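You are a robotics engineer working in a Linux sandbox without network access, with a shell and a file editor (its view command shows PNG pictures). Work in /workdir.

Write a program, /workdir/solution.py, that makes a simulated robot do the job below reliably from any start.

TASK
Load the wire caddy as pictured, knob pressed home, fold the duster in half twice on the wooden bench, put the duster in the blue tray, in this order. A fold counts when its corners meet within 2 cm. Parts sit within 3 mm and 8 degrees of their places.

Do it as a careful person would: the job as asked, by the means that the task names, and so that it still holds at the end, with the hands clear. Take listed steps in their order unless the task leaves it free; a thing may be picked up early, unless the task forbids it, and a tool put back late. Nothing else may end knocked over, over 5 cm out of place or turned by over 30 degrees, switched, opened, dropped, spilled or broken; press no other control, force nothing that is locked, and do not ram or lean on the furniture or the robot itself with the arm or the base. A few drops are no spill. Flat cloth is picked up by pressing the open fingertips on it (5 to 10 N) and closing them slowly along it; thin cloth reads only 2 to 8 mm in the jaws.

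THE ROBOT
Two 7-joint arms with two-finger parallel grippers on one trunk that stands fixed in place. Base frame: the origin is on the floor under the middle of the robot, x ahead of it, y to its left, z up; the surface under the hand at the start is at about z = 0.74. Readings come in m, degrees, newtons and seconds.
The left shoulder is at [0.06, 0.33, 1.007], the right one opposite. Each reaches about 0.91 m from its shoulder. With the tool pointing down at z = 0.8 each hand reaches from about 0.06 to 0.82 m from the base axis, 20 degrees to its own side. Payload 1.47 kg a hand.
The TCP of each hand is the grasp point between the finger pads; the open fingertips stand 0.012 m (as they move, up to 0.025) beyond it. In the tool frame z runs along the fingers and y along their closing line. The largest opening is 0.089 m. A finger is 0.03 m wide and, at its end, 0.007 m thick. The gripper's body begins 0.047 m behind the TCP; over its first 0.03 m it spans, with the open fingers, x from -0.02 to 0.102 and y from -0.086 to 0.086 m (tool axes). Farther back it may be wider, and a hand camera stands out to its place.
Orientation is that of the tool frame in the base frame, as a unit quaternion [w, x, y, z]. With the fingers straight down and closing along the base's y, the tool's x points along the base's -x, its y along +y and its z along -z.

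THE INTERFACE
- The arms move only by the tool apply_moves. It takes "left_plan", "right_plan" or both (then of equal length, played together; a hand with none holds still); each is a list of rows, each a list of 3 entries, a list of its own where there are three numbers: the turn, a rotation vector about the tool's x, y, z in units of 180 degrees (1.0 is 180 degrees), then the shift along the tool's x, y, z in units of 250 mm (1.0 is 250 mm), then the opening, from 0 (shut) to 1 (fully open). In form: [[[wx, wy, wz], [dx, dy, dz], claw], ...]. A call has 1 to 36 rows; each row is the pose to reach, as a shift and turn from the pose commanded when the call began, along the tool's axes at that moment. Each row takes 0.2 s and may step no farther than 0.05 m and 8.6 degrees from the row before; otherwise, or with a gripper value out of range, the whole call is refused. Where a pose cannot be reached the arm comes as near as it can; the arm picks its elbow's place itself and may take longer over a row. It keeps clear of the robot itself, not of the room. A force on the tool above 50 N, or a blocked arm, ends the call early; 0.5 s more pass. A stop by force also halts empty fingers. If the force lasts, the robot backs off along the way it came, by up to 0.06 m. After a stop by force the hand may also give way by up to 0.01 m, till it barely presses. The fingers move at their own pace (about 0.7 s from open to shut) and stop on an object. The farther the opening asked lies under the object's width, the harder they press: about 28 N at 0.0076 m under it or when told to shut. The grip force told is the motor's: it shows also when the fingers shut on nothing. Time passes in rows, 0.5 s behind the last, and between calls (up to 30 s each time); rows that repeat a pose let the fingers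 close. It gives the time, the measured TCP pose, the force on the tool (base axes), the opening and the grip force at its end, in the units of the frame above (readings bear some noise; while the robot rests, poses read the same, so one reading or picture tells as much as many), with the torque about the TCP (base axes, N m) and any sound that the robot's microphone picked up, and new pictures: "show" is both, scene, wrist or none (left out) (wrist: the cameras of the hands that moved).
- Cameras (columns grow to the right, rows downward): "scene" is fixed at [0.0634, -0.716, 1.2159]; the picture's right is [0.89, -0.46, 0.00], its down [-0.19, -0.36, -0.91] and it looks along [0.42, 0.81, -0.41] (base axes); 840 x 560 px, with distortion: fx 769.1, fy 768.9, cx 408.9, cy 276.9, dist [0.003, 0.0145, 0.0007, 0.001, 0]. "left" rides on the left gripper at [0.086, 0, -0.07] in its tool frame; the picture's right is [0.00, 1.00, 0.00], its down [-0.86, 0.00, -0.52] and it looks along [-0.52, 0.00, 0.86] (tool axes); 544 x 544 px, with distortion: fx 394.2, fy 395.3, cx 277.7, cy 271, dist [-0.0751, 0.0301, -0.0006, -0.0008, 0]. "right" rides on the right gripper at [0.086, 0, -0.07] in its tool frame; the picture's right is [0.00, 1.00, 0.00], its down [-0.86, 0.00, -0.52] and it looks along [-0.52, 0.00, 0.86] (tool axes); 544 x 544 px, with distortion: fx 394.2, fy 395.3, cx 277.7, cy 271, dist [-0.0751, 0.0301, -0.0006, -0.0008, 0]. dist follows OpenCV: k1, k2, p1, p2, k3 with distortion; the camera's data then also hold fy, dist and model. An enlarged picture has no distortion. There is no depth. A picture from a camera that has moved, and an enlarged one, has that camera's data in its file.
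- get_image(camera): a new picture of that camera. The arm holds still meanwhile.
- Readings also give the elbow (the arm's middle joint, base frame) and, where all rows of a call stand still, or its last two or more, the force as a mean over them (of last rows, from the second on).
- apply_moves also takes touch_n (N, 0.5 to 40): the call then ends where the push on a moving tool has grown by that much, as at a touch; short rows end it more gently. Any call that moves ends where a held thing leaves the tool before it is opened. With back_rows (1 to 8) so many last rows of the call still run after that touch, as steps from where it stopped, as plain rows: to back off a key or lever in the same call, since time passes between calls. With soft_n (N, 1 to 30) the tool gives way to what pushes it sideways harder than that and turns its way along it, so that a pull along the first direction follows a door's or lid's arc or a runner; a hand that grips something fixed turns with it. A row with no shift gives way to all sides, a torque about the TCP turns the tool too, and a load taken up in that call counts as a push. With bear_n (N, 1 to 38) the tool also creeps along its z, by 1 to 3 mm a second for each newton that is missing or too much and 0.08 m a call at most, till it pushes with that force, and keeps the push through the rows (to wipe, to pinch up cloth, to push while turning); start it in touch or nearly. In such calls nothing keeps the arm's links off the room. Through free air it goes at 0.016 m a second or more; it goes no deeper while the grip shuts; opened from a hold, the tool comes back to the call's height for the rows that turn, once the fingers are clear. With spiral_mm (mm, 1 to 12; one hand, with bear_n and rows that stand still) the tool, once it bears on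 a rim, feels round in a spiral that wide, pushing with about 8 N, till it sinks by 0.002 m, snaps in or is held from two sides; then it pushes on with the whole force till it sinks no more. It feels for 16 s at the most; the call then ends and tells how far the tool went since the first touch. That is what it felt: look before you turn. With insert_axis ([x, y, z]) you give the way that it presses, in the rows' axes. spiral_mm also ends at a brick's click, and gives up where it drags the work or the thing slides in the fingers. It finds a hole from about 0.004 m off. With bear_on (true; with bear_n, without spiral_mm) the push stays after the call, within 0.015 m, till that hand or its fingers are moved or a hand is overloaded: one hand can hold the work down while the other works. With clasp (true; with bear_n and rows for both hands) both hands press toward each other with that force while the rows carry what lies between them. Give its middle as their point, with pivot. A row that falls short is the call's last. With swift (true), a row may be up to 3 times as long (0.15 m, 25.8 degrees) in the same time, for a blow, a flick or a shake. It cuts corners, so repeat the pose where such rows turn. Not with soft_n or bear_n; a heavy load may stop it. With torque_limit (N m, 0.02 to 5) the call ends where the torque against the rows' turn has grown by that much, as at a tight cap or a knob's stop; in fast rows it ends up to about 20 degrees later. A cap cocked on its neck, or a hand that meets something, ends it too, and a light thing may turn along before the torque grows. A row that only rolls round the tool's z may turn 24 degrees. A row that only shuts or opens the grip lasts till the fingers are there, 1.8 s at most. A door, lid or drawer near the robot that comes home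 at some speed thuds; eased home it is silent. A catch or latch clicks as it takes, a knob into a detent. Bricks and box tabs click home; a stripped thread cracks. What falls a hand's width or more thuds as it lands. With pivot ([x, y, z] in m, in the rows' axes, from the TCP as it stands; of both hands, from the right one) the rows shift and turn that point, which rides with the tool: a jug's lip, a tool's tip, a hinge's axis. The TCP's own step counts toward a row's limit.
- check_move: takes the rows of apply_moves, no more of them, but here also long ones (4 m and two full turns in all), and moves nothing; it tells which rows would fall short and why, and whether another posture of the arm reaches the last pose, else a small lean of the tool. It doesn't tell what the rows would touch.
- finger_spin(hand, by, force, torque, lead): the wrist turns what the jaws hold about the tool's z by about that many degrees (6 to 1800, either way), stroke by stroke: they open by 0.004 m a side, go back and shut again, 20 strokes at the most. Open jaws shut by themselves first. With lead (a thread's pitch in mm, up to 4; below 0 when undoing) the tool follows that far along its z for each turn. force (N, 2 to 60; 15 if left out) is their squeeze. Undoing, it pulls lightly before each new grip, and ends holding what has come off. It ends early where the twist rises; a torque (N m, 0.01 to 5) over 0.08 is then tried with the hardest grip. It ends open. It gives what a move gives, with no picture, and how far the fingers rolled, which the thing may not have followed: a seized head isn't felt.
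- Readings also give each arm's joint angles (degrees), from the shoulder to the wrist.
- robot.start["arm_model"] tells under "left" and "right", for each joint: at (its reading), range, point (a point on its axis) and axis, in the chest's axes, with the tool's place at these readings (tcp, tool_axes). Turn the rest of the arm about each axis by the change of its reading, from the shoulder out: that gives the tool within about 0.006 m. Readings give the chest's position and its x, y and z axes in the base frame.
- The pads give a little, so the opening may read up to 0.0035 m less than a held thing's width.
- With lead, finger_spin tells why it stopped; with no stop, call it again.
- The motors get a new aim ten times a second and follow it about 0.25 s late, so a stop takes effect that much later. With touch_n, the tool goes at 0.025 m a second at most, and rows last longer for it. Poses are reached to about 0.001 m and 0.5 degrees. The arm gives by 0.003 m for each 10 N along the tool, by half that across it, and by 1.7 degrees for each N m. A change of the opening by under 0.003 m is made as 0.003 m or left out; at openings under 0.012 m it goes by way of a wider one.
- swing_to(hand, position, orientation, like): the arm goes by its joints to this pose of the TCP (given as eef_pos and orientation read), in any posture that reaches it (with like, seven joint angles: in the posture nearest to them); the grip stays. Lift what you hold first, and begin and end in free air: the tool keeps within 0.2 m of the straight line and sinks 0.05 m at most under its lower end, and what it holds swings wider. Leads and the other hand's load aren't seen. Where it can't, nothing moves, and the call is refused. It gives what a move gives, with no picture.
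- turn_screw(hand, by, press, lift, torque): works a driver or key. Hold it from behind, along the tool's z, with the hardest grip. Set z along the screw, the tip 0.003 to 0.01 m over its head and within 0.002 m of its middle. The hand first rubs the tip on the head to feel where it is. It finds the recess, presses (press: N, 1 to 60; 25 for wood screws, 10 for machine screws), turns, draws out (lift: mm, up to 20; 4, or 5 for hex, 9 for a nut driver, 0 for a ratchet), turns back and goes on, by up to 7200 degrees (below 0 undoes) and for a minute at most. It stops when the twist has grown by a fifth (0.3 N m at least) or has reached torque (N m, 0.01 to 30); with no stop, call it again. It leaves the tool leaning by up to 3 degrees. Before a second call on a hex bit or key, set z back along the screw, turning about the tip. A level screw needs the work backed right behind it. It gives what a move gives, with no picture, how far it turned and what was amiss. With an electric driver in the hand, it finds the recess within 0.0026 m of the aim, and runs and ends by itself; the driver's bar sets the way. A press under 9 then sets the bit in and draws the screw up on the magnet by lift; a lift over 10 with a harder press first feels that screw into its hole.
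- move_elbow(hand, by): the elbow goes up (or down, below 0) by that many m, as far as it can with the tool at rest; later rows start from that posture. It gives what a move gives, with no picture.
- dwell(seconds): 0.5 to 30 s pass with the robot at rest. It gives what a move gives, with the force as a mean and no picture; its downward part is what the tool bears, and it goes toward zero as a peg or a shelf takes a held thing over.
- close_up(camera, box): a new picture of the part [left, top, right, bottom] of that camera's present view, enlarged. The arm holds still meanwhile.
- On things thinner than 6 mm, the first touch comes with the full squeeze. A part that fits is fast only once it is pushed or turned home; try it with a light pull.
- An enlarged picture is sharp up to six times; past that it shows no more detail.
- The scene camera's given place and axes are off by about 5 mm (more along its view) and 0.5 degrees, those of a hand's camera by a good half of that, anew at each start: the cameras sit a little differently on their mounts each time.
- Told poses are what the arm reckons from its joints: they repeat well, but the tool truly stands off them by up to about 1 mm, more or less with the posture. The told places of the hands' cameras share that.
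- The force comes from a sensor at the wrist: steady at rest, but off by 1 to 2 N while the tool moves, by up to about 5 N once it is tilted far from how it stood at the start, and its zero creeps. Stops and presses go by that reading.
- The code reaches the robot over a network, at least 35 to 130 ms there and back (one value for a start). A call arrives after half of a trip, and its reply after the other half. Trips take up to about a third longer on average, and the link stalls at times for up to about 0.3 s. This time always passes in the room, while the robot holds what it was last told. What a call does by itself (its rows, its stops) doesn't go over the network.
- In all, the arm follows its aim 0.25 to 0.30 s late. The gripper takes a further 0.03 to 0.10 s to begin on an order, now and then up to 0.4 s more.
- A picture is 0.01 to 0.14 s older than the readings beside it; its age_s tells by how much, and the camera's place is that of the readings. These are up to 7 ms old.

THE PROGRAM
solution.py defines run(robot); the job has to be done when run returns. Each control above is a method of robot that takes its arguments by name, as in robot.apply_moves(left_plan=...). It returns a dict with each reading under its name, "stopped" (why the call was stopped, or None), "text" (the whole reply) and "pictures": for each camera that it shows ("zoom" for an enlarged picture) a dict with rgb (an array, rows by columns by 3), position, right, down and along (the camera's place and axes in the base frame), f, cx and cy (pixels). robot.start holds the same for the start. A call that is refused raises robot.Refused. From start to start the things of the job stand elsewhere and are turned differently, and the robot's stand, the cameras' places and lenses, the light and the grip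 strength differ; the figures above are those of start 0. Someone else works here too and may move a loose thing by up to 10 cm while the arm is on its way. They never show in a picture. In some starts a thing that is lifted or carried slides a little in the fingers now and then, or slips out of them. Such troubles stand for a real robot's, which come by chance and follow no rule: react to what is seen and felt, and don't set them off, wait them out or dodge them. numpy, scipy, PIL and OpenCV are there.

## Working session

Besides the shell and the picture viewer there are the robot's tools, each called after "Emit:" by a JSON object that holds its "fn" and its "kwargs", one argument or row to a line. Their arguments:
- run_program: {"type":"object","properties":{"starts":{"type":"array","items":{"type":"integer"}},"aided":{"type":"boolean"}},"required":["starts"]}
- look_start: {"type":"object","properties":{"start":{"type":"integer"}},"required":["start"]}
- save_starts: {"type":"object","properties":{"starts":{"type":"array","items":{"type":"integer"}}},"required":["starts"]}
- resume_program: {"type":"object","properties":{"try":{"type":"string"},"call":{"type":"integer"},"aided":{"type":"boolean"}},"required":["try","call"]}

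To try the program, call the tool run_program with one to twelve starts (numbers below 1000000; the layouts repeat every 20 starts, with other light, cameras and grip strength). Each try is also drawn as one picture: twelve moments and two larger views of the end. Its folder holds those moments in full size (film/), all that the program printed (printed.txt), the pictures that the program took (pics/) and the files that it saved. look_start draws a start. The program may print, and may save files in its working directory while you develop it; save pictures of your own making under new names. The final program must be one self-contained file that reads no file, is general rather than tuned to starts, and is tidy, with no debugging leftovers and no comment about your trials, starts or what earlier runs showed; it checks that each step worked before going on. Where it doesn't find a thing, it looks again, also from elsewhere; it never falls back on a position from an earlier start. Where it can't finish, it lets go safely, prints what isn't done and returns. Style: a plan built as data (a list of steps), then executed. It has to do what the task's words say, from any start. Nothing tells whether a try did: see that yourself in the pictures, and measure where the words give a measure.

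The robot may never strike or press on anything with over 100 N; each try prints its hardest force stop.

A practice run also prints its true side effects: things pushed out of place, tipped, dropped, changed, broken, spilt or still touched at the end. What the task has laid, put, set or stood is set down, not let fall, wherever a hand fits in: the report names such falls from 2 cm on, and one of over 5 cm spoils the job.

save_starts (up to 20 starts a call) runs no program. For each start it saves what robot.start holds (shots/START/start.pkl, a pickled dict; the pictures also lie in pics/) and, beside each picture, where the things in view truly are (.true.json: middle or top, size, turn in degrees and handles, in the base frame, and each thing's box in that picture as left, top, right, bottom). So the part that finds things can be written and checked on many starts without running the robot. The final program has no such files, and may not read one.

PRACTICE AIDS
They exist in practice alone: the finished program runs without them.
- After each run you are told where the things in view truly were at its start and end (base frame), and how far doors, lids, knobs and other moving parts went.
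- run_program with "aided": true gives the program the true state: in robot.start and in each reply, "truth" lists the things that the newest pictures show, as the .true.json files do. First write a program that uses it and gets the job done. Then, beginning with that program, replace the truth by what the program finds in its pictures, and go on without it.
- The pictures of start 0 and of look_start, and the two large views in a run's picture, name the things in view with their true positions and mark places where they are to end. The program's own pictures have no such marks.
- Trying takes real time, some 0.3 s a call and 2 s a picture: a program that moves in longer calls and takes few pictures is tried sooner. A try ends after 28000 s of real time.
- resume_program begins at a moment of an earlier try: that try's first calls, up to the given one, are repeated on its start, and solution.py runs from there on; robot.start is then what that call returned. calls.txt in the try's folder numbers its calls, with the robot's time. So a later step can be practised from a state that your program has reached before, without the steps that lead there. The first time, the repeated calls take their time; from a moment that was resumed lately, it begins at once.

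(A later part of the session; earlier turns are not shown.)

```bash
cd /workdir/dev; ls -la . src; wc -l src/*; cat src/10_geometry.py src/20_view.py
```

```text
.:
total 176
drwxr-xr-x 3 agent agent  4096 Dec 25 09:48 .
drwxr-xr-x 8 agent agent  4096 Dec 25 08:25 ..
-rw-r--r-- 1 agent agent  1142 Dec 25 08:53 ba.pkl
-rw-r--r-- 1 agent agent  3303 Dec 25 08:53 ba.py
-rw-r--r-- 1 agent agent   407 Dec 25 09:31 build.py
-rw-r--r-- 1 agent agent  1474 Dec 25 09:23 data.py
-rw-r--r-- 1 agent agent  1197 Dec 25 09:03 exp_fold2.py
-rw-r--r-- 1 agent agent  1626 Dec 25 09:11 exp_fold2b.py
-rw-r--r-- 1 agent agent  2161 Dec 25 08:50 fing.pkl
-rw-r--r-- 1 agent agent  3280 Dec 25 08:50 fingers_fit.py
-rw-r--r-- 1 agent agent  1893 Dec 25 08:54 fingers_fit2.py
-rw-r--r-- 1 agent agent  5372 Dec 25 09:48 hook.py
-rw-r--r-- 1 agent agent   339 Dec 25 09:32 lg.py
-rw-r--r-- 1 agent agent  5981 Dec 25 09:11 lib0.py
-rw-r--r-- 1 agent agent 76175 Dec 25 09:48 sol.py
drwxr-xr-x 2 agent agent  4096 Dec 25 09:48 src
-rw-r--r-- 1 agent agent   961 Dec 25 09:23 t1.py
-rw-r--r-- 1 agent agent   773 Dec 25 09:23 t2.py
-rw-r--r-- 1 agent agent  1645 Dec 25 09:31 t3.py
-rw-r--r-- 1 agent agent   648 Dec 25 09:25 t4.py
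-rw-r--r-- 1 agent agent   608 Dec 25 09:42 t5.py
-rw-r--r-- 1 agent agent   881 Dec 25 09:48 t6.py
-rw-r--r-- 1 agent agent   477 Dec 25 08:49 v0.py
-rw-r--r-- 1 agent agent   827 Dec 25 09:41 vw.py

src:
total 100
drwxr-xr-x 2 agent agent  4096 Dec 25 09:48 .
drwxr-xr-x 3 agent agent  4096 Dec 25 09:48 ..
-rw-r--r-- 1 agent agent  4318 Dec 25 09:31 10_geometry.py
-rw-r--r-- 1 agent agent 14395 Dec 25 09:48 20_view.py
-rw-r--r-- 1 agent agent  9578 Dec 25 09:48 30_find.py
-rw-r--r-- 1 agent agent  7689 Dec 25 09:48 40_rig.py
-rw-r--r-- 1 agent agent 17036 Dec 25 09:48 50_caddy.py
-rw-r--r-- 1 agent agent 20650 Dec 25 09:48 60_duster.py
-rw-r--r-- 1 agent agent  2509 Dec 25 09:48 70_run.py
  145 src/10_geometry.py
  302 src/20_view.py
  180 src/30_find.py
  161 src/40_rig.py
  324 src/50_caddy.py
  395 src/60_duster.py
   53 src/70_run.py
 1560 total
"""Loads the wire caddy, folds the duster in half twice and lays it in the blue tray.

Everything is found with the two hand cameras. Lengths are in metres, angles in degrees.
"""
from collections import namedtuple

import cv2
import numpy as np
from scipy import ndimage
from scipy.spatial.transform import Rotation

BENCH_Z = 0.740
BOARD_Z = 0.751
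BOARD_HALF = np.array([0.135, 0.150])
BOARD_FROM_CADDY = np.array([0.0, 0.105, 0.0])
CADDY_HALF = np.array([0.098, 0.032])
CADDY_DECK = 0.012
POST_PITCH = 0.066
POST_RADIUS = 0.004
POST_TOPS = {1: 0.0755, 0: 0.085, -1: 0.0755}
REEL_RADIUS, REEL_HEIGHT = 0.022, 0.024
KNOB_RADIUS, KNOB_HEIGHT = 0.010, 0.017
BAR_HALF = np.array([0.080, 0.011, 0.007])

SHOULDERS = {"left": np.array([0.06, 0.33]), "right": np.array([0.06, -0.33])}
FULL_WIDTH = 0.0888
FINGER_HALF = 0.014
CAMERA_AT = np.array([0.0864, 0.0, -0.0704])
CAMERA_AXES = np.array([[0, 1, 0], [-0.85594, 0, -0.51707], [-0.51707, 0, 0.85594]]).T
DOWN = np.diag([-1.0, 1.0, -1.0])
X, Y, Z = np.eye(3)


class Setback(Exception):
    """One attempt at a step did not work; the step may be tried again."""


# ---------------------------------------------------------------- geometry

class Pose:
    """A frame: its origin and its axes (as columns)."""

    def __init__(self, at, axes=np.eye(3)):
        self.at = np.array(at, float)
        self.axes = np.array(axes, float)

    def out(self, points):
        return np.asarray(points) @ self.axes.T + self.at

    def into(self, points):
        return (np.asarray(points) - self.at) @ self.axes

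    def __mul__(self, inner):
        return Pose(self.out(inner.at), self.axes @ inner.axes)

    def inverse(self):
        return Pose(self.into(np.zeros(3)), self.axes.T)

    def moved(self, shift):
        return Pose(self.at + shift, self.axes)

    def at_height(self, z):
        return Pose([self.at[0], self.at[1], z], self.axes)

    @property
    def tilt(self):
        return np.degrees(np.arccos(np.clip(self.axes[2, 2], -1, 1)))


def turn(vector):
    """The rotation matrix of a rotation vector in degrees."""
    return Rotation.from_rotvec(np.radians(vector)).as_matrix()


def turn_vector(matrix):
    return np.degrees(Rotation.from_matrix(matrix).as_rotvec())


def unit(vector):
    return vector / (np.linalg.norm(vector, axis=-1, keepdims=True) + 1e-12)


def length(vector):
    return np.linalg.norm(vector, axis=-1)


def wrap(angle):
    return (angle + 180) % 360 - 180


def heading(vector):
    return np.degrees(np.arctan2(vector[1], vector[0]))


def toward(angle):
    return np.array([np.cos(np.radians(angle)), np.sin(np.radians(angle)), 0.0])


def point(xy, z):
    return np.array([xy[0], xy[1], z])


def lean_of(axis):
    """The shortest rotation vector that takes the vertical into this axis."""
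    if length(axis[:2]) < 1e-9:
        return X * (0 if axis[2] > 0 else 180)
    return unit(np.cross(Z, axis)) * np.degrees(np.arccos(np.clip(axis[2], -1, 1)))


def tool_axes(yaw, lean=np.zeros(3)):
    """Fingers down, the camera on the side opposite to the heading yaw, then leaned."""
    return turn(lean) @ turn(Z * yaw) @ DOWN


def yaw_and_lean(axes):
    lean = lean_of(-axes[:, 2])
    return heading(-(turn(-lean) @ axes)[:, 0]), lean


def tip_reach(width):
    """How far the fingertips stand beyond the TCP at this opening."""
    return np.interp(width, [0, 0.008, 0.022, 0.0448, 0.0668, 0.0888],
                     [0.0242, 0.025, 0.025, 0.0237, 0.0194, 0.0122])


def box_corners(low, high):
    return np.array([[x, y, z] for x in (low[0], high[0]) for y in (low[1], high[1]) for z in (low[2], high[2])])


def box_distance(points, low, high):
    """Distance of points from a box, below zero inside it."""
    beyond = np.maximum(np.subtract(low, points), np.subtract(points, high))
    return length(np.maximum(beyond, 0)) + np.minimum(beyond.max(-1), 0)


def finger_boxes(width):
    """The fingers and their links, as boxes in the tool frame."""
    gap, tip = width / 2, tip_reach(width)
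    boxes = []
    for y0, y1, half, z0, z1 in ((gap, gap + 0.011, FINGER_HALF, tip - 0.040, tip),
                                 (gap - 0.003, gap + 0.024, 0.017, tip - 0.075, tip - 0.038)):
        boxes += [((-half, y0, z0), (half, y1, z1)), ((-half, -y1, z0), (half, -y0, z1))]
    return boxes


# ---------------------------------------------------------------- pictures

BENCH_CHROMA = np.array([0.28, 0.0])


def chroma_of(rgb):
    """Warmth and greenness of each pixel; shade changes neither."""
    r, g, b = np.moveaxis(np.log(rgb + 2.0), -1, 0)
    return np.stack([r - b, g - (r + b) / 2], -1)


def white_balance(rgb):
    """Channel gains that give the bench, the commonest brownish thing in view, its usual colour."""
    pixels = cv2.blur(rgb.astype(np.float32), (5, 5))[::4, ::4].reshape(-1, 3)
    pixels = pixels[(pixels[:, 1] > 50) & (pixels[:, 1] < 150)]
    chroma, centre = chroma_of(pixels), BENCH_CHROMA
    near = np.ones(len(pixels), bool)
    for radius in (0.25, 0.2, 0.12, 0.08, 0.06):
        closer = length(chroma - centre) < radius
        if closer.sum() > 50:
            near, centre = closer, np.median(chroma[closer], 0)
    warm, green = BENCH_CHROMA - centre
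    gain = np.exp([warm / 2, green, -warm / 2])
    return (gain * 88 / np.median(pixels[near, 1] * gain[1])).astype(np.float32)


def sample(image, uv):
    flat = np.asarray(uv, np.float32).reshape(-1, uv.shape[-2], 2)
    values = cv2.remap(image, flat[..., 0], flat[..., 1], cv2.INTER_LINEAR, borderValue=0)
    return values.reshape(uv.shape[:-1] + image.shape[2:])


class View:
    """A hand camera's picture, with the camera's place and the fingers masked out."""

    def __init__(self, picture, tool, mount, width, gain):
        self.tool, self.camera = tool, tool * mount
        self.focal = np.array([picture["f"], picture["fy"]])
        self.centre = np.array([picture["cx"], picture["cy"]])
        self.distortion = np.array(picture["dist"], float)
        self.rgb = cv2.GaussianBlur(picture["rgb"].astype(np.float32) * gain, (0, 0), 0.7)
        smooth = cv2.GaussianBlur(self.rgb, (0, 0), 1.0)
        self.hue, self.saturation, self.value = cv2.split(cv2.cvtColor(smooth, cv2.COLOR_RGB2HSV))
        self.warmth, self.greenness = np.moveaxis(chroma_of(smooth), -1, 0)
        relative = np.log(smooth + 15)
        across, down = (cv2.Sobel(relative, cv2.CV_32F, *order) / 8 for order in ((1, 0), (0, 1)))
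        self.grain = np.dstack([(across ** 2 - down ** 2).sum(2), (2 * across * down).sum(2)])
        self.free = np.zeros(self.hue.shape, np.float32)
        self.free[4:-4, 4:-4] = 1
        if width is not None:
            for low, high in finger_boxes(width):
                self.hide(tool.out(box_corners(np.subtract(low, 0.0008), np.add(high, 0.0008))))

    def hide(self, points):
        cv2.fillConvexPoly(self.free, cv2.convexHull(np.int32(self.project(points))), 0)

    def project(self, points):
        local = self.camera.into(points)
        xy = np.clip(local[..., :2] / np.maximum(local[..., 2:], 1e-3), -1.5, 1.5)
        x, y, r = xy[..., 0], xy[..., 1], (xy ** 2).sum(-1)
        k1, k2, p1, p2, k3 = self.distortion
        radial = 1 + r * (k1 + r * (k2 + r * k3))
        return self.centre + self.focal * np.stack([x * radial + 2 * p1 * x * y + p2 * (r + 2 * x * x),
                                                    y * radial + 2 * p2 * x * y + p1 * (r + 2 * y * y)], -1)

    def on_plane(self, uv, z):
        """Where the rays through these pixels meet the level plane at height z."""
        flat = ((np.asarray(uv, float) - self.centre) / self.focal).reshape(-1, 1, 2)
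        xy = cv2.undistortPoints(flat, np.eye(3), self.distortion).reshape(np.shape(uv))
        rays = np.concatenate([xy, np.ones_like(xy[..., :1])], -1) @ self.camera.axes.T
        return self.camera.at + rays * (z - self.camera.at[2]) / np.minimum(rays[..., 2:], -1e-3)

    def sees(self, points):
        return sample(self.free, self.project(np.atleast_2d(points))) > 0.5

    def coloured(self, hue, spread, saturation, value=25):
        return ((abs(wrap(self.hue - hue)) < spread) & (self.saturation > saturation) & (self.value > value))


class Map:
    """A square piece of a level plane as one view shows it; rows run along x, columns along y."""

    def __init__(self, view, middle, half, z, cell):
        self.cell, self.z = cell, z
        self.origin = np.array(middle[:2]) - half
        steps = np.arange(0, 2 * half, cell)
        self.points = np.stack(np.broadcast_arrays(self.origin[0] + steps[:, None], self.origin[1] + steps, z), -1)
        self.uv = view.project(self.points)
        self.seen = sample(view.free, self.uv) > 0.5

    def of(self, image):
        return sample(image.astype(np.float32), self.uv) * self.seen

    def disc(self, radius):
        size = 2 * int(round(radius / self.cell)) + 1
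        return cv2.getStructuringElement(cv2.MORPH_ELLIPSE, (size, size))

    def patches(self, mask, thinnest=0.0, gaps=0.0):
        """The outlines of the mask's connected patches, as xy points, the largest first."""
        mask = cv2.morphologyEx(np.uint8(mask), cv2.MORPH_CLOSE, self.disc(gaps / 2))
        mask = cv2.morphologyEx(mask, cv2.MORPH_OPEN, self.disc(thinnest / 2))
        found = cv2.findContours(mask, cv2.RETR_EXTERNAL, cv2.CHAIN_APPROX_NONE)[0]
        return [self.origin + outline[:, 0, ::-1] * self.cell
                for outline in sorted(found, key=cv2.contourArea, reverse=True) if len(outline) > 8]


def area_of(outline):
    return cv2.contourArea(np.float32(outline))


def rectangle_of(outline):
    """Middle, heading of the long side, and (long, short) size of the smallest rectangle round xy points."""
    middle, size, angle = cv2.minAreaRect(np.float32(outline * 1000))
    return np.array(middle) / 1000, angle + 90 * (size[1] > size[0]), np.array(sorted(size)[::-1]) / 1000


# ---------------------------------------------------------------- fitting known shapes to edges
# A shape is a function of the eye's place in the shape's own frame. It gives the edges that
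# show from there, as an array of (point, direction) pairs.

def line_edge(start, end, count):
    start, end = np.array(start, float), np.array(end, float)
    return np.stack([np.linspace(start, end, count), np.tile(unit(end - start), (count, 1))], 1)


def ring_edge(centre, radius, count):
    angles = np.arange(count) * 2 * np.pi / count
    spokes = np.stack([np.cos(angles), np.sin(angles), 0 * angles], 1)
    return np.stack([centre + radius * spokes, np.cross(Z, spokes)], 1)


def hole_edge(centre, radius):
    return ring_edge(centre, radius, 14) * [[1], [-1]]


def rim_edge(z, radius, count, eye, whole):
    """A drum's rim: all of it, or the arc on the eye's side."""
    ring = ring_edge(Z * z, radius, count)
    return ring if whole else ring[ring[:, 0, :2] @ eye[:2] > radius ** 2]


def flank_edges(centre, radius, low, high, count, eye):
    side = unit(np.cross(Z, eye - centre)) * radius
    return [line_edge(centre + side + Z * high, centre + side + Z * low, count),
            line_edge(centre - side + Z * low, centre - side + Z * high, count)]


def face_edges(half, z, counts, margin):
    (x, y), (nx, ny) = half[:2], counts
    return [line_edge((s * (margin - x), -s * y, z), (s * (x - margin), -s * y, z), nx) for s in (1, -1)] + \
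           [line_edge((s * x, s * (margin - y), z), (s * x, s * (y - margin), z), ny) for s in (1, -1)]


def reel_shape(eye):
    edges = []
    for z in (REEL_HEIGHT / 2, -REEL_HEIGHT / 2):
        facing = eye[2] / z > 1
        edges.append(rim_edge(z, REEL_RADIUS, 48 if facing else 36, eye, facing))
        if facing:
            edges.append(hole_edge(Z * z, 0.0045))
    return np.concatenate(edges)


def knob_shape(eye):
    half, bevel = KNOB_HEIGHT / 2, 0.0014
    edges = flank_edges(np.zeros(3), KNOB_RADIUS, 0.002 - half, half - 0.003, 6, eye)
    edges.append(rim_edge(-half, KNOB_RADIUS, 28, eye, eye[2] < -half))
    flat = ring_edge(Z * half, KNOB_RADIUS - bevel, 28)
    if unit(eye)[2] > 0.6:
        edges.append(flat)
    elif eye[2] > half:
        edges += [flat[flat[:, 0, :2] @ eye[:2] < 0], rim_edge(half - bevel, KNOB_RADIUS, 28, eye, False)]
    else:
        edges.append(rim_edge(half - bevel, KNOB_RADIUS, 28, eye, False))
    if unit(eye)[2] < -0.3:
        edges.append(hole_edge(Z * -half, 0.0038))
    return np.concatenate(edges)


def bar_shape(eye):
    holes = [hole_edge(point((k * POST_PITCH, 0), BAR_HALF[2]), 0.0044) for k in (-1, 0, 1)]
    return np.concatenate(face_edges(BAR_HALF, BAR_HALF[2], (24, 6), 0.003) + holes)


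def caddy_shape(eye):
    edges = face_edges(CADDY_HALF, CADDY_DECK, (24, 10), 0.006)
    for post, top in POST_TOPS.items():
        edges += flank_edges(X * post * POST_PITCH, POST_RADIUS, CADDY_DECK + 0.015, top - 0.006, 10, eye)
    return np.concatenate(edges)


def finger_shape(eye):
    """The open fingers' outline, about the camera's nominal place."""
    y = FULL_WIDTH / 2
    edges = np.concatenate([line_edge((0.011, y, 0.01012), (-0.010, y, 0.01012), 12),
                            line_edge((-0.01396, y, 0.007), (-0.01396, y, -0.028), 18),
                            line_edge((0.01339, y + 0.0065, 0.01245), (0.01339, y + 0.0035, 0.01245), 3),
                            line_edge((0.01339, y + 0.0092, 0.0005), (0.01339, y + 0.0092, 0.0105), 6),
                            line_edge((0.01339, y + 0.01019, -0.019), (0.01339, y + 0.01019, -0.006), 7)])
    return np.concatenate([edges, edges * [[1, -1, 1], [-1, 1, -1]]]) - [CAMERA_AT, np.zeros(3)]


def edges_in(view, shape, pose):
    """A shape's edge points that the view shows: own coordinates, pixels and normals."""
    edges = shape(pose.into(view.camera.at))
    uv = view.project(pose.out(edges[:, 0]))
    along = unit(view.project(pose.out(edges[:, 0] + 1e-4 * edges[:, 1])) - uv)
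    seen = sample(view.free, uv) > 0.5
    return edges[seen, 0], uv[seen], along[seen, ::-1] * [-1, 1], seen.mean()


def edge_match(view, uv, normals):
    """From 0 to 1: how well the picture's edges run through these pixels, square to the normals."""
    doubled = np.stack([normals[:, 0] ** 2 - normals[:, 1] ** 2, 2 * normals[:, 0] * normals[:, 1]], -1)
    grain = sample(view.grain, uv)
    strength = np.sqrt(length(grain))
    aligned = np.maximum((unit(grain) * doubled).sum(-1), 0) ** 4
    return (aligned * strength / (strength + 0.025)).mean(-1)


def rate(view, shape, pose):
    _, uv, normals, share = edges_in(view, shape, pose)
    return edge_match(view, uv, normals) * min(1.0, share / 0.7) if len(uv) > 10 else 0.0


def slide_onto_edges(view, shape, pose, reach):
    """The pose shifted level by up to reach to where the edges match best, with its rating."""
    _, uv, normals, share = edges_in(view, shape, pose)
    if len(uv) <= 10:
        return 0.0, pose
    pixels = reach * view.focal[0] / length(pose.at - view.camera.at)
    steps = np.arange(-pixels, pixels + 1, 1.5)
    shifts = np.stack(np.meshgrid(steps, steps), -1).reshape(-1, 1, 2)
    match = edge_match(view, uv + shifts, normals)
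    best = view.on_plane(view.project(pose.at) + shifts[match.argmax(), 0], pose.at[2])
    return match.max() * min(1.0, share / 0.7), Pose(best, pose.axes)


def edge_offsets(view, uv, normals, reach):
    """How far along each normal the strongest edge lies, and how much it can be trusted."""
    steps = np.arange(-reach, reach + 0.01, 0.25)
    line = uv[:, None] + normals[:, None] * steps[:, None]
    ahead, behind = (sample(view.rgb, line + side * normals[:, None]) for side in (0.75, -0.75))
    slope = length(ahead - behind) * (sample(view.free, line) > 0.9)
    peak = (slope * (1 - 0.4 * (steps / reach) ** 2)).argmax(1)
    top = slope[np.arange(len(uv)), peak]
    weight = np.maximum(slope - 0.6 * top[:, None], 0) * (abs(steps - steps[peak, None]) < 1.6)
    return (weight * steps).sum(1) / (weight.sum(1) + 1e-9), top ** 2 / (top ** 2 + 25)


def fit_shape(views, shape, pose, shift_sigma, turn_sigma, frame=np.eye(3), reaches=(5, 4, 3, 2.5, 2.5)):
    """The pose that lays the shape on the views' edges, held to the given one by sigmas along the frame's axes."""
    sigma = np.r_[shift_sigma, turn_sigma, 0.4]

    def changed(state):
        change = state * sigma
        return Pose(pose.at + frame @ change[:3], turn(frame @ change[3:6]) @ pose.axes)

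    state = np.zeros(7)
    for reach in reaches:
        now, slopes, offsets, trusts = changed(state), [], [], []
        for view in views:
            own, uv, normals, _ = edges_in(view, shape, now)
            if len(uv) < 5:
                continue
            offset, trust = edge_offsets(view, uv, normals, reach)
            columns = [((view.project(changed(state + 0.01 * step).out(own)) - uv) * normals).sum(1) / 0.01
                       for step in np.eye(7)[:6]]
            slopes.append(np.stack(columns + [np.full(len(uv), sigma[6])], 1))
            offsets.append(offset - state[6] * sigma[6])
            trusts.append(trust)
        if not slopes:
            break
        slope, offset, trust = map(np.concatenate, (slopes, offsets, trusts))
        step = np.zeros(7)
        for scale in (reach / 2, reach / 4, 0.6):
            weighted = slope.T * trust / (1 + ((offset - slope @ step) / scale) ** 2) / 0.8 ** 2
            step = np.linalg.solve(weighted @ slope + np.eye(7), weighted @ offset - state)
        state = state + step
    return changed(state)


def find_mount(pictures):
    """The camera's true place on the gripper, from how it shows the open fingers."""
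    nominal = Pose(CAMERA_AT, CAMERA_AXES)
    brightest = np.max([picture["rgb"].max(2) for picture in pictures], 0)
    view = View(dict(pictures[0], rgb=np.dstack([brightest] * 3)), Pose(np.zeros(3)), nominal, None, 1.0)
    shifts = np.stack(np.meshgrid(*[np.arange(-36, 37, 2.0)] * 2), -1).reshape(-1, 1, 2)
    best, seed = -1, None
    for depth in np.arange(-0.009, 0.0091, 0.0015):
        pose = Pose(CAMERA_AT + CAMERA_AXES[:, 2] * depth)
        _, uv, normals, _ = edges_in(view, finger_shape, pose)
        outside, inside = (sample(view.value, uv + shifts + side * normals) for side in (2.5, -2.5))
        contrast = np.clip((outside - inside) / (inside + 10), 0, 0.6).mean(1)
        if contrast.max() > best:
            distance = nominal.into(pose.out(finger_shape(None)[:, 0]))[:, 2].mean()
            best = contrast.max()
            seed = pose.moved(CAMERA_AXES[:, :2] @ (shifts[contrast.argmax(), 0] * distance / view.focal))
    fingers = fit_shape([view], finger_shape, seed, [0.003] * 3, [0.15] * 3)
    return Pose(CAMERA_AT) * fingers.inverse() * nominal
```

```bash
cd /workdir/dev; cat src/30_find.py src/40_rig.py
```

```text
# ---------------------------------------------------------------- finding the rigid things

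COLOURS = {"red": (2, 9, 0.35), "orange": (21, 9, 0.50), "yellow": (44, 9, 0.52), "green": (135, 25, 0.22),
           "blue": (221, 14, 0.42), "purple": (284, 20, 0.22), "duster": (43, 10, 0.50)}
LEVEL = [0.1, 0.1]


def painted(view, colour, loosely=False):
    if colour == "black" and loosely:
        return (view.saturation < 0.35) & (view.value < 190)
    if colour == "black":
        neutral = (abs(view.warmth - 0.05) < 0.1) & (abs(view.greenness) < 0.07) & (view.value < 130)
        return neutral | (view.value < 48) & (view.saturation < 0.35) & (view.warmth > -0.1)
    if colour == "white":
        return (view.saturation < 0.24) & (view.value > 105)
    if colour == "wood":
        return view.coloured(34, 9, 0.28, 135) & (view.saturation < 0.52)
    hue, spread, saturation = COLOURS[colour]
    return view.coloured(hue, 1.3 * spread, 0.55 * saturation, 12) if loosely else view.coloured(hue, spread, saturation)


def share_painted(view, colour, points, loosely=True):
    """The share of those of the points in sight that show this colour."""
    points = points[view.sees(points)]
    return sample(np.float32(painted(view, colour, loosely)), view.project(points)).mean() if len(points) else 0.0


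def find_caddy(view, middle):
    """The caddy's frame: on the board, x toward its red end."""
    plan = Map(view, middle, 0.4, BOARD_Z + CADDY_DECK, 0.0015)
    for outline in plan.patches(plan.of(painted(view, "wood")) > 0.5, thinnest=0.022, gaps=0.010)[:5]:
        centre, angle, size = rectangle_of(outline)
        if not (0.15 < size[0] < 0.25 and 0.045 < size[1] < 0.10):
            continue
        seeds = [slide_onto_edges(view, caddy_shape, Pose(point(centre, BOARD_Z), turn(Z * (angle + k))), 0.03)
                 for k in (-4, -2, 0, 2, 4)]
        caddy = fit_shape([view], caddy_shape, max(seeds, key=lambda seed: seed[0])[1],
                          [0.01, 0.01, 0.002], LEVEL + [3])
        stripe = np.linspace((0.0955, -0.025, CADDY_DECK), (0.0955, 0.025, CADDY_DECK), 12)
        for end in (caddy, caddy * Pose(np.zeros(3), turn(Z * 180))):
            if share_painted(view, "red", end.out(stripe)) > 0.4 and rate(view, caddy_shape, end) > 0.45:
                return end.at_height(BOARD_Z)
    return None


class Jig:
    """The board with the caddy in its brackets."""

    def __init__(self, caddy):
        self.caddy = caddy
        self.board = caddy * Pose(BOARD_FROM_CADDY)
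        self.posts = np.concatenate([self.on_post(post, np.arange(top, CADDY_DECK, -0.005))
                                     for post, top in POST_TOPS.items()])

    def on_post(self, post, height):
        return self.caddy.out(X * post * POST_PITCH + np.multiply.outer(height, Z))

    def floor(self, at, margin=0.0):
        """The height of what lies under these points."""
        def over(frame, half):
            return np.all(abs(frame.into(at)[..., :2]) < half + margin, -1)

        return np.select([over(self.caddy, CADDY_HALF), over(self.board, BOARD_HALF)],
                         [BOARD_Z + CADDY_DECK, BOARD_Z], BENCH_Z)

    def unrest(self, points):
        """How far a thing with these surface points floats over the floor or sinks into it."""
        sunk = (self.floor(points, -0.003) - points[:, 2]).max()
        afloat = (points[:, 2] - self.floor(points, 0.003)).min()
        return max(sunk, afloat, 0.0)


class Drum:
    """A reel or the knob. Its frame has z along the bore, toward the end that goes on top."""

    def __init__(self, colour, shape, radius, height, good):
        self.colour, self.shape, self.radius, self.height, self.good = colour, shape, radius, height, good
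        self.width = 2 * radius
        self.cloud = np.concatenate([ring_edge(Z * z, share * radius, 24)[:, 0]
                                     for z, share in ((height / 2, 1), (height / 2, 0.5), (0, 1), (-height / 2, 1))])
        self.skin = np.concatenate([ring_edge(Z * z, 0.65 * radius, 12)[:, 0] for z in (0.4 * height, 0)])

    def spots(self, view, middle, half):
        """Places where a patch of the right colour and size lies, the likeliest first."""
        plan = Map(view, middle, half + 2 * self.radius, BENCH_Z + self.height, self.radius / 11)
        inner = np.pad(plan.disc(0.85 * self.radius), 13)
        outer = plan.disc(2 * self.radius) - np.pad(plan.disc(1.55 * self.radius), 5)
        kernel = inner / inner.sum() - 0.6 * outer / outer.sum()
        match = cv2.filter2D(plan.of(painted(view, self.colour)), -1, kernel)
        match *= length(plan.points[..., :2] - middle[:2]) < half
        peaks = (match > 0.42) & (match == ndimage.maximum_filter(match, 15))
        order = np.argsort(-match[peaks])
        found = []
        for spot in plan.points[peaks][order]:
            if all(length(spot - other) > self.radius for other in found):
                found.append(spot)
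        return found[:4]

    def guesses(self, view, spot, jig):
        """The ways it may rest there: standing, on a post, lying or leaning."""
        def at_height(z, axes):
            return Pose(view.on_plane(view.project(spot), z), axes)

        floors = {float(jig.floor(spot, margin)) for margin in (-0.025, 0, 0.025)}
        poses = [at_height(floor + self.height / 2, np.eye(3)) for floor in floors]
        if max(floors) > BOARD_Z:
            poses += [at_height(max(floors) + level * REEL_HEIGHT + self.height / 2, np.eye(3)) for level in (1, 2)]
        rise = self.radius * np.sin(np.radians(24)) + self.height / 2 * np.cos(np.radians(24))
        others = [at_height(min(floors) + rise, turn(toward(angle) * 24)) for angle in range(0, 360, 45)]
        others += [at_height(floor + self.radius, turn(toward(angle) * 90))
                   for angle in range(0, 360, 20) for floor in floors if angle < 180 or self.shape is knob_shape]
        return poses, others

    def refine(self, view, guess):
        lean = 1.5 if guess.tilt < 1 else 8
        return fit_shape([view], self.shape, guess, [0.004, 0.004, 0.0012], [lean, lean, 8])

    def find(self, view, middle, half, jig):
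        def merit(pose):
            return (rate(view, self.shape, pose) + 0.02 * (pose.tilt < 5)
                    - min(0.1, 30 * max(0, jig.unrest(pose.out(self.cloud)) - 0.0015)))

        for spot in self.spots(view, middle, half):
            standing, others = ([slide_onto_edges(view, self.shape, guess, 0.45 * self.radius) for guess in guesses]
                                for guesses in self.guesses(view, spot, jig))
            seeds = standing + sorted(others, key=lambda seed: -seed[0])[:5]
            best = max((self.refine(view, pose) for _, pose in seeds), key=merit)
            if self.shows(view, best):
                return self.top_up(view, best)
        return None

    def top_up(self, view, pose):
        """The same pose with z toward the end that goes on top: for the knob, the end without a hole."""
        flipped = pose * Pose(np.zeros(3), turn(X * 180))
        if self.shape is not knob_shape:
            return pose if pose.tilt < 90 else flipped
        facing, away = (pose, flipped) if pose.into(view.camera.at)[2] > 0 else (flipped, pose)
        middle, rim = (np.median(sample(view.value, view.project(facing.out(
            ring_edge(Z * self.height / 2, radius, 12)[:, 0])))) for radius in (0.002, 0.0065))
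        return away if middle < 0.75 * rim else facing

    def shows(self, view, pose):
        return rate(view, self.shape, pose) > self.good and share_painted(view, self.colour, pose.out(self.skin)) > 0.55


class Bar:
    """The top bar. Its frame has x along it and z along its holes."""

    colour, shape, good = "white", staticmethod(bar_shape), 0.45
    width, height = 2 * BAR_HALF[1], 2 * BAR_HALF[2]
    cloud = np.array([[x, y, z] for x in np.linspace(-1, 1, 33) for y in (-1, 0, 1) for z in (-1, 1)]) * BAR_HALF
    skin = np.array([[x, 0, BAR_HALF[2]] for x in (-0.05, -0.04, -0.03, -0.02, 0.02, 0.03, 0.04, 0.05)])
    shows = Drum.shows

    def find(self, view, middle, half, jig):
        plan = Map(view, middle, half + 0.09, BOARD_Z + self.height, 0.001)
        light = plan.of(painted(view, "white") * view.value)
        for outline in [patch for level in (175, 150, 120) for patch in plan.patches(light > level, 0.010, 0.012)[:8]]:
            centre, angle, size = rectangle_of(outline)
            if not (0.09 < size[0] < 0.19 and 0.015 < size[1] < 0.04):
                continue
            poses = []
            for floor, slope in ((BOARD_Z, 0), (BENCH_Z, 0), (BOARD_Z - 0.002, 6), (BOARD_Z - 0.002, -6)):
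                top = view.on_plane(view.project(point(centre, plan.z)), floor + self.height)
                guess = Pose(top - Z * BAR_HALF[2], turn(Z * angle) @ turn(Y * slope))
                guess = slide_onto_edges(view, bar_shape, guess, 0.008 + abs(0.16 - size[0]) / 2)[1]
                poses.append(fit_shape([view], bar_shape, guess, [0.004, 0.004, 0.002], [1, 1 + abs(slope) / 2, 3],
                                       guess.axes))
            best = max(poses, key=lambda pose: rate(view, bar_shape, pose) + 0.02 * (pose.tilt < 2))
            if self.shows(view, best):
                return best
        return None


PARTS = {colour + " reel": Drum(colour, reel_shape, REEL_RADIUS, REEL_HEIGHT, 0.42)
         for colour in ("red", "black", "blue", "yellow", "green", "orange")}
PARTS["top bar"] = Bar()
PARTS["knob"] = Drum("purple", knob_shape, KNOB_RADIUS, KNOB_HEIGHT, 0.35)


# ---------------------------------------------------------------- the arms

ROW_STEP, ROW_TURN, CALL_ROWS = 0.045, 8.0, 36
POSTURES = {"left": [0, -20, 0, 118, 0, 82, 90], "right": [0, -20, 0, 118, 0, 82, 0]}
PARKED = {"left": Pose([0.33, 0.47, 1.02], tool_axes(-150)), "right": Pose([0.33, -0.47, 1.02], tool_axes(-190))}


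def wrist_yaw(side, pose):
    """The pose's yaw, counted so that the wrist's stop does not lie between any two yaws."""
    middle = heading(pose.at[:2] - SHOULDERS[side]) - 180
    return middle + wrap(yaw_and_lean(pose.axes)[0] - middle)


def wrist_free(side, pose):
    return abs(wrist_yaw(side, pose) - heading(pose.at[:2] - SHOULDERS[side]) + 180) < 152


def strain(side, pose):
    """How far the wrist would lie too near to the shoulder or too far from it."""
    span = length(along_fingers(pose, -0.26).at - point(SHOULDERS[side], 1.007))
    return max(0.0, 0.205 - span, span - 0.705)


def along_fingers(pose, distance):
    return pose.moved(pose.axes[:, 2] * distance)


def between(side, start, end, share):
    leans = [yaw_and_lean(pose.axes)[1] for pose in (start, end)]
    yaws = [wrist_yaw(side, pose) for pose in (start, end)]
    return Pose(start.at + share * (end.at - start.at),
                tool_axes(yaws[0] + share * (yaws[1] - yaws[0]), leans[0] + share * (leans[1] - leans[0])))


def rows_needed(side, start, end, step):
    swept = np.hypot(wrist_yaw(side, end) - wrist_yaw(side, start),
                     length(yaw_and_lean(end.axes)[1] - yaw_and_lean(start.axes)[1]))
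    count = max(1, int(np.ceil(max(length(end.at - start.at) / step, swept / ROW_TURN))))
    while True:
        axes = [between(side, start, end, k / count).axes for k in range(count + 1)]
        if all(length(turn_vector(a.T @ b)) < ROW_TURN + 0.3 for a, b in zip(axes, axes[1:])):
            return count
        count += 1


def camera_over(target, distance, yaw, slant=0.0):
    """The tool pose from which the hand's camera looks at the target, slanted from the vertical."""
    axes = turn(Z * yaw) @ turn(Y * (31.2 - slant)) @ DOWN
    return Pose(np.array(target) - axes @ (CAMERA_AXES[:, 2] * distance + CAMERA_AT), axes)


class Rig:
    """The two arms and their cameras, commanded by poses in the base frame."""

    def __init__(self, robot):
        self.robot, self.state = robot, robot.start
        self.opening = {side: FULL_WIDTH for side in SHOULDERS}
        self.mounts, self.gains = {}, {}
        self.sounds = ""

    def pose(self, side):
        w, x, y, z = self.state[side + "_orientation"]
        return Pose(self.state[side + "_eef_pos"], Rotation.from_quat([x, y, z, w]).as_matrix())

    def width(self, side):
        return self.state[side + "_gripper_width"]

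    def force(self, side):
        return np.array(self.state[side + "_ft_force"])

    def row(self, side, pose, opening):
        shift = self.pose(side).inverse() * pose
        return [(turn_vector(shift.axes) / 180).tolist(), (shift.at / 0.25).tolist(),
                float(np.clip(opening / FULL_WIDTH, 0, 1))]

    def apply(self, plans, options):
        self.state = self.robot.apply_moves(**plans, **options)
        self.sounds += str(self.state.get("heard", ""))

    def rows_through(self, ways, step):
        """Each hand's poses row by row, and for each row the number of the waypoint it leads to."""
        tracks, leads = {side: [self.pose(side)] for side in ways}, []
        for index, goals in enumerate(zip(*ways.values())):
            count = max(rows_needed(side, tracks[side][-1], goal, step) for side, goal in zip(ways, goals))
            for side, goal in zip(ways, goals):
                start = tracks[side][-1]
                tracks[side] += [between(side, start, goal, k / count) for k in range(1, count + 1)]
            leads += [index] * count
        return {side: track[1:] for side, track in tracks.items()}, leads

    def play(self, ways, step=ROW_STEP, **options):
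        """Moves the hands together through their waypoints. True if nothing stopped them."""
        for _ in range(6):
            tracks, leads = self.rows_through(ways, step)
            plans = {side + "_plan": [self.row(side, pose, self.opening[side]) for pose in track[:CALL_ROWS]]
                     for side, track in tracks.items()}
            self.apply(plans, options)
            if self.state["stopped"] or len(leads) <= CALL_ROWS:
                break
            ways = {side: way[leads[CALL_ROWS]:] for side, way in ways.items()}
        return not self.state["stopped"]

    def move(self, side, *way, **options):
        return self.play({side: way}, **options)

    def is_at(self, side, goal, within=0.004):
        pose = self.pose(side)
        return length(pose.at - goal.at) < within and length(turn_vector(pose.axes.T @ goal.axes)) < within * 750

    def way_over(self, side, goal, height):
        """Waypoints that go up to the height, across, and down to the goal."""
        here = self.pose(side)
        return ([here.at_height(height)] * bool(here.at[2] < height - 0.002)
                + [goal.at_height(height)] * bool(goal.at[2] < height - 0.002) + [goal])

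    def travel(self, side, goal, height, within=0.004):
        if not self.move(side, *self.way_over(side, goal, height)):
            raise Setback(f"the {side} hand was stopped on its way ({self.state['stopped']})")
        if not self.is_at(side, goal, within):
            self.move(side, goal)
            if not self.is_at(side, goal, within):
                raise Setback(f"the {side} hand does not reach {np.round(goal.at, 2)}")

    def reaches(self, side, *way):
        track = self.rows_through({side: way}, 0.2)[0][side]
        rows = [self.row(side, pose, self.opening[side]) for pose in track[::-1][::1 + len(track) // CALL_ROWS][::-1]]
        return "fall short" not in self.robot.check_move(**{side + "_plan": rows})["text"]

    def swing(self, side, goal):
        """Brings the arm to the goal in its usual posture."""
        x, y, z, w = Rotation.from_matrix(goal.axes).as_quat().tolist()
        try:
            self.state = self.robot.swing_to(hand=side, position=goal.at.tolist(), orientation=[w, x, y, z],
                                             like=POSTURES[side])
        except self.robot.Refused:
            self.move(side, goal)

    def fingers(self, openings, shifts=None, **options):
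        """Runs the fingers through lists of openings, the hands still or shifted by as many vectors."""
        shifts = shifts or {side: np.zeros((len(widths), 3)) for side, widths in openings.items()}
        plans = {side + "_plan": [self.row(side, self.pose(side).moved(shift), width)
                                  for width, shift in zip(widths, shifts[side])] for side, widths in openings.items()}
        self.opening.update({side: widths[-1] for side, widths in openings.items()})
        self.apply(plans, options)

    def picture(self, side):
        return self.robot.get_image(camera=side)["pictures"][side]

    def calibrate(self, side):
        """Learns the camera's mount and colour cast; the hand is open and looks at the bench."""
        picture = self.picture(side)
        self.mounts[side] = find_mount([picture, self.robot.start["pictures"][side]])
        self.gains[side] = white_balance(picture["rgb"])

    def look(self, side, holding=False):
        picture = self.picture(side)
        told = np.array([picture["right"], picture["down"], picture["along"]]).T
        tool = Pose(self.pose(side).at, Rotation.from_matrix(told @ CAMERA_AXES.T).as_matrix())
        return View(picture, tool, self.mounts[side], None if holding else self.width(side), self.gains[side])
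```

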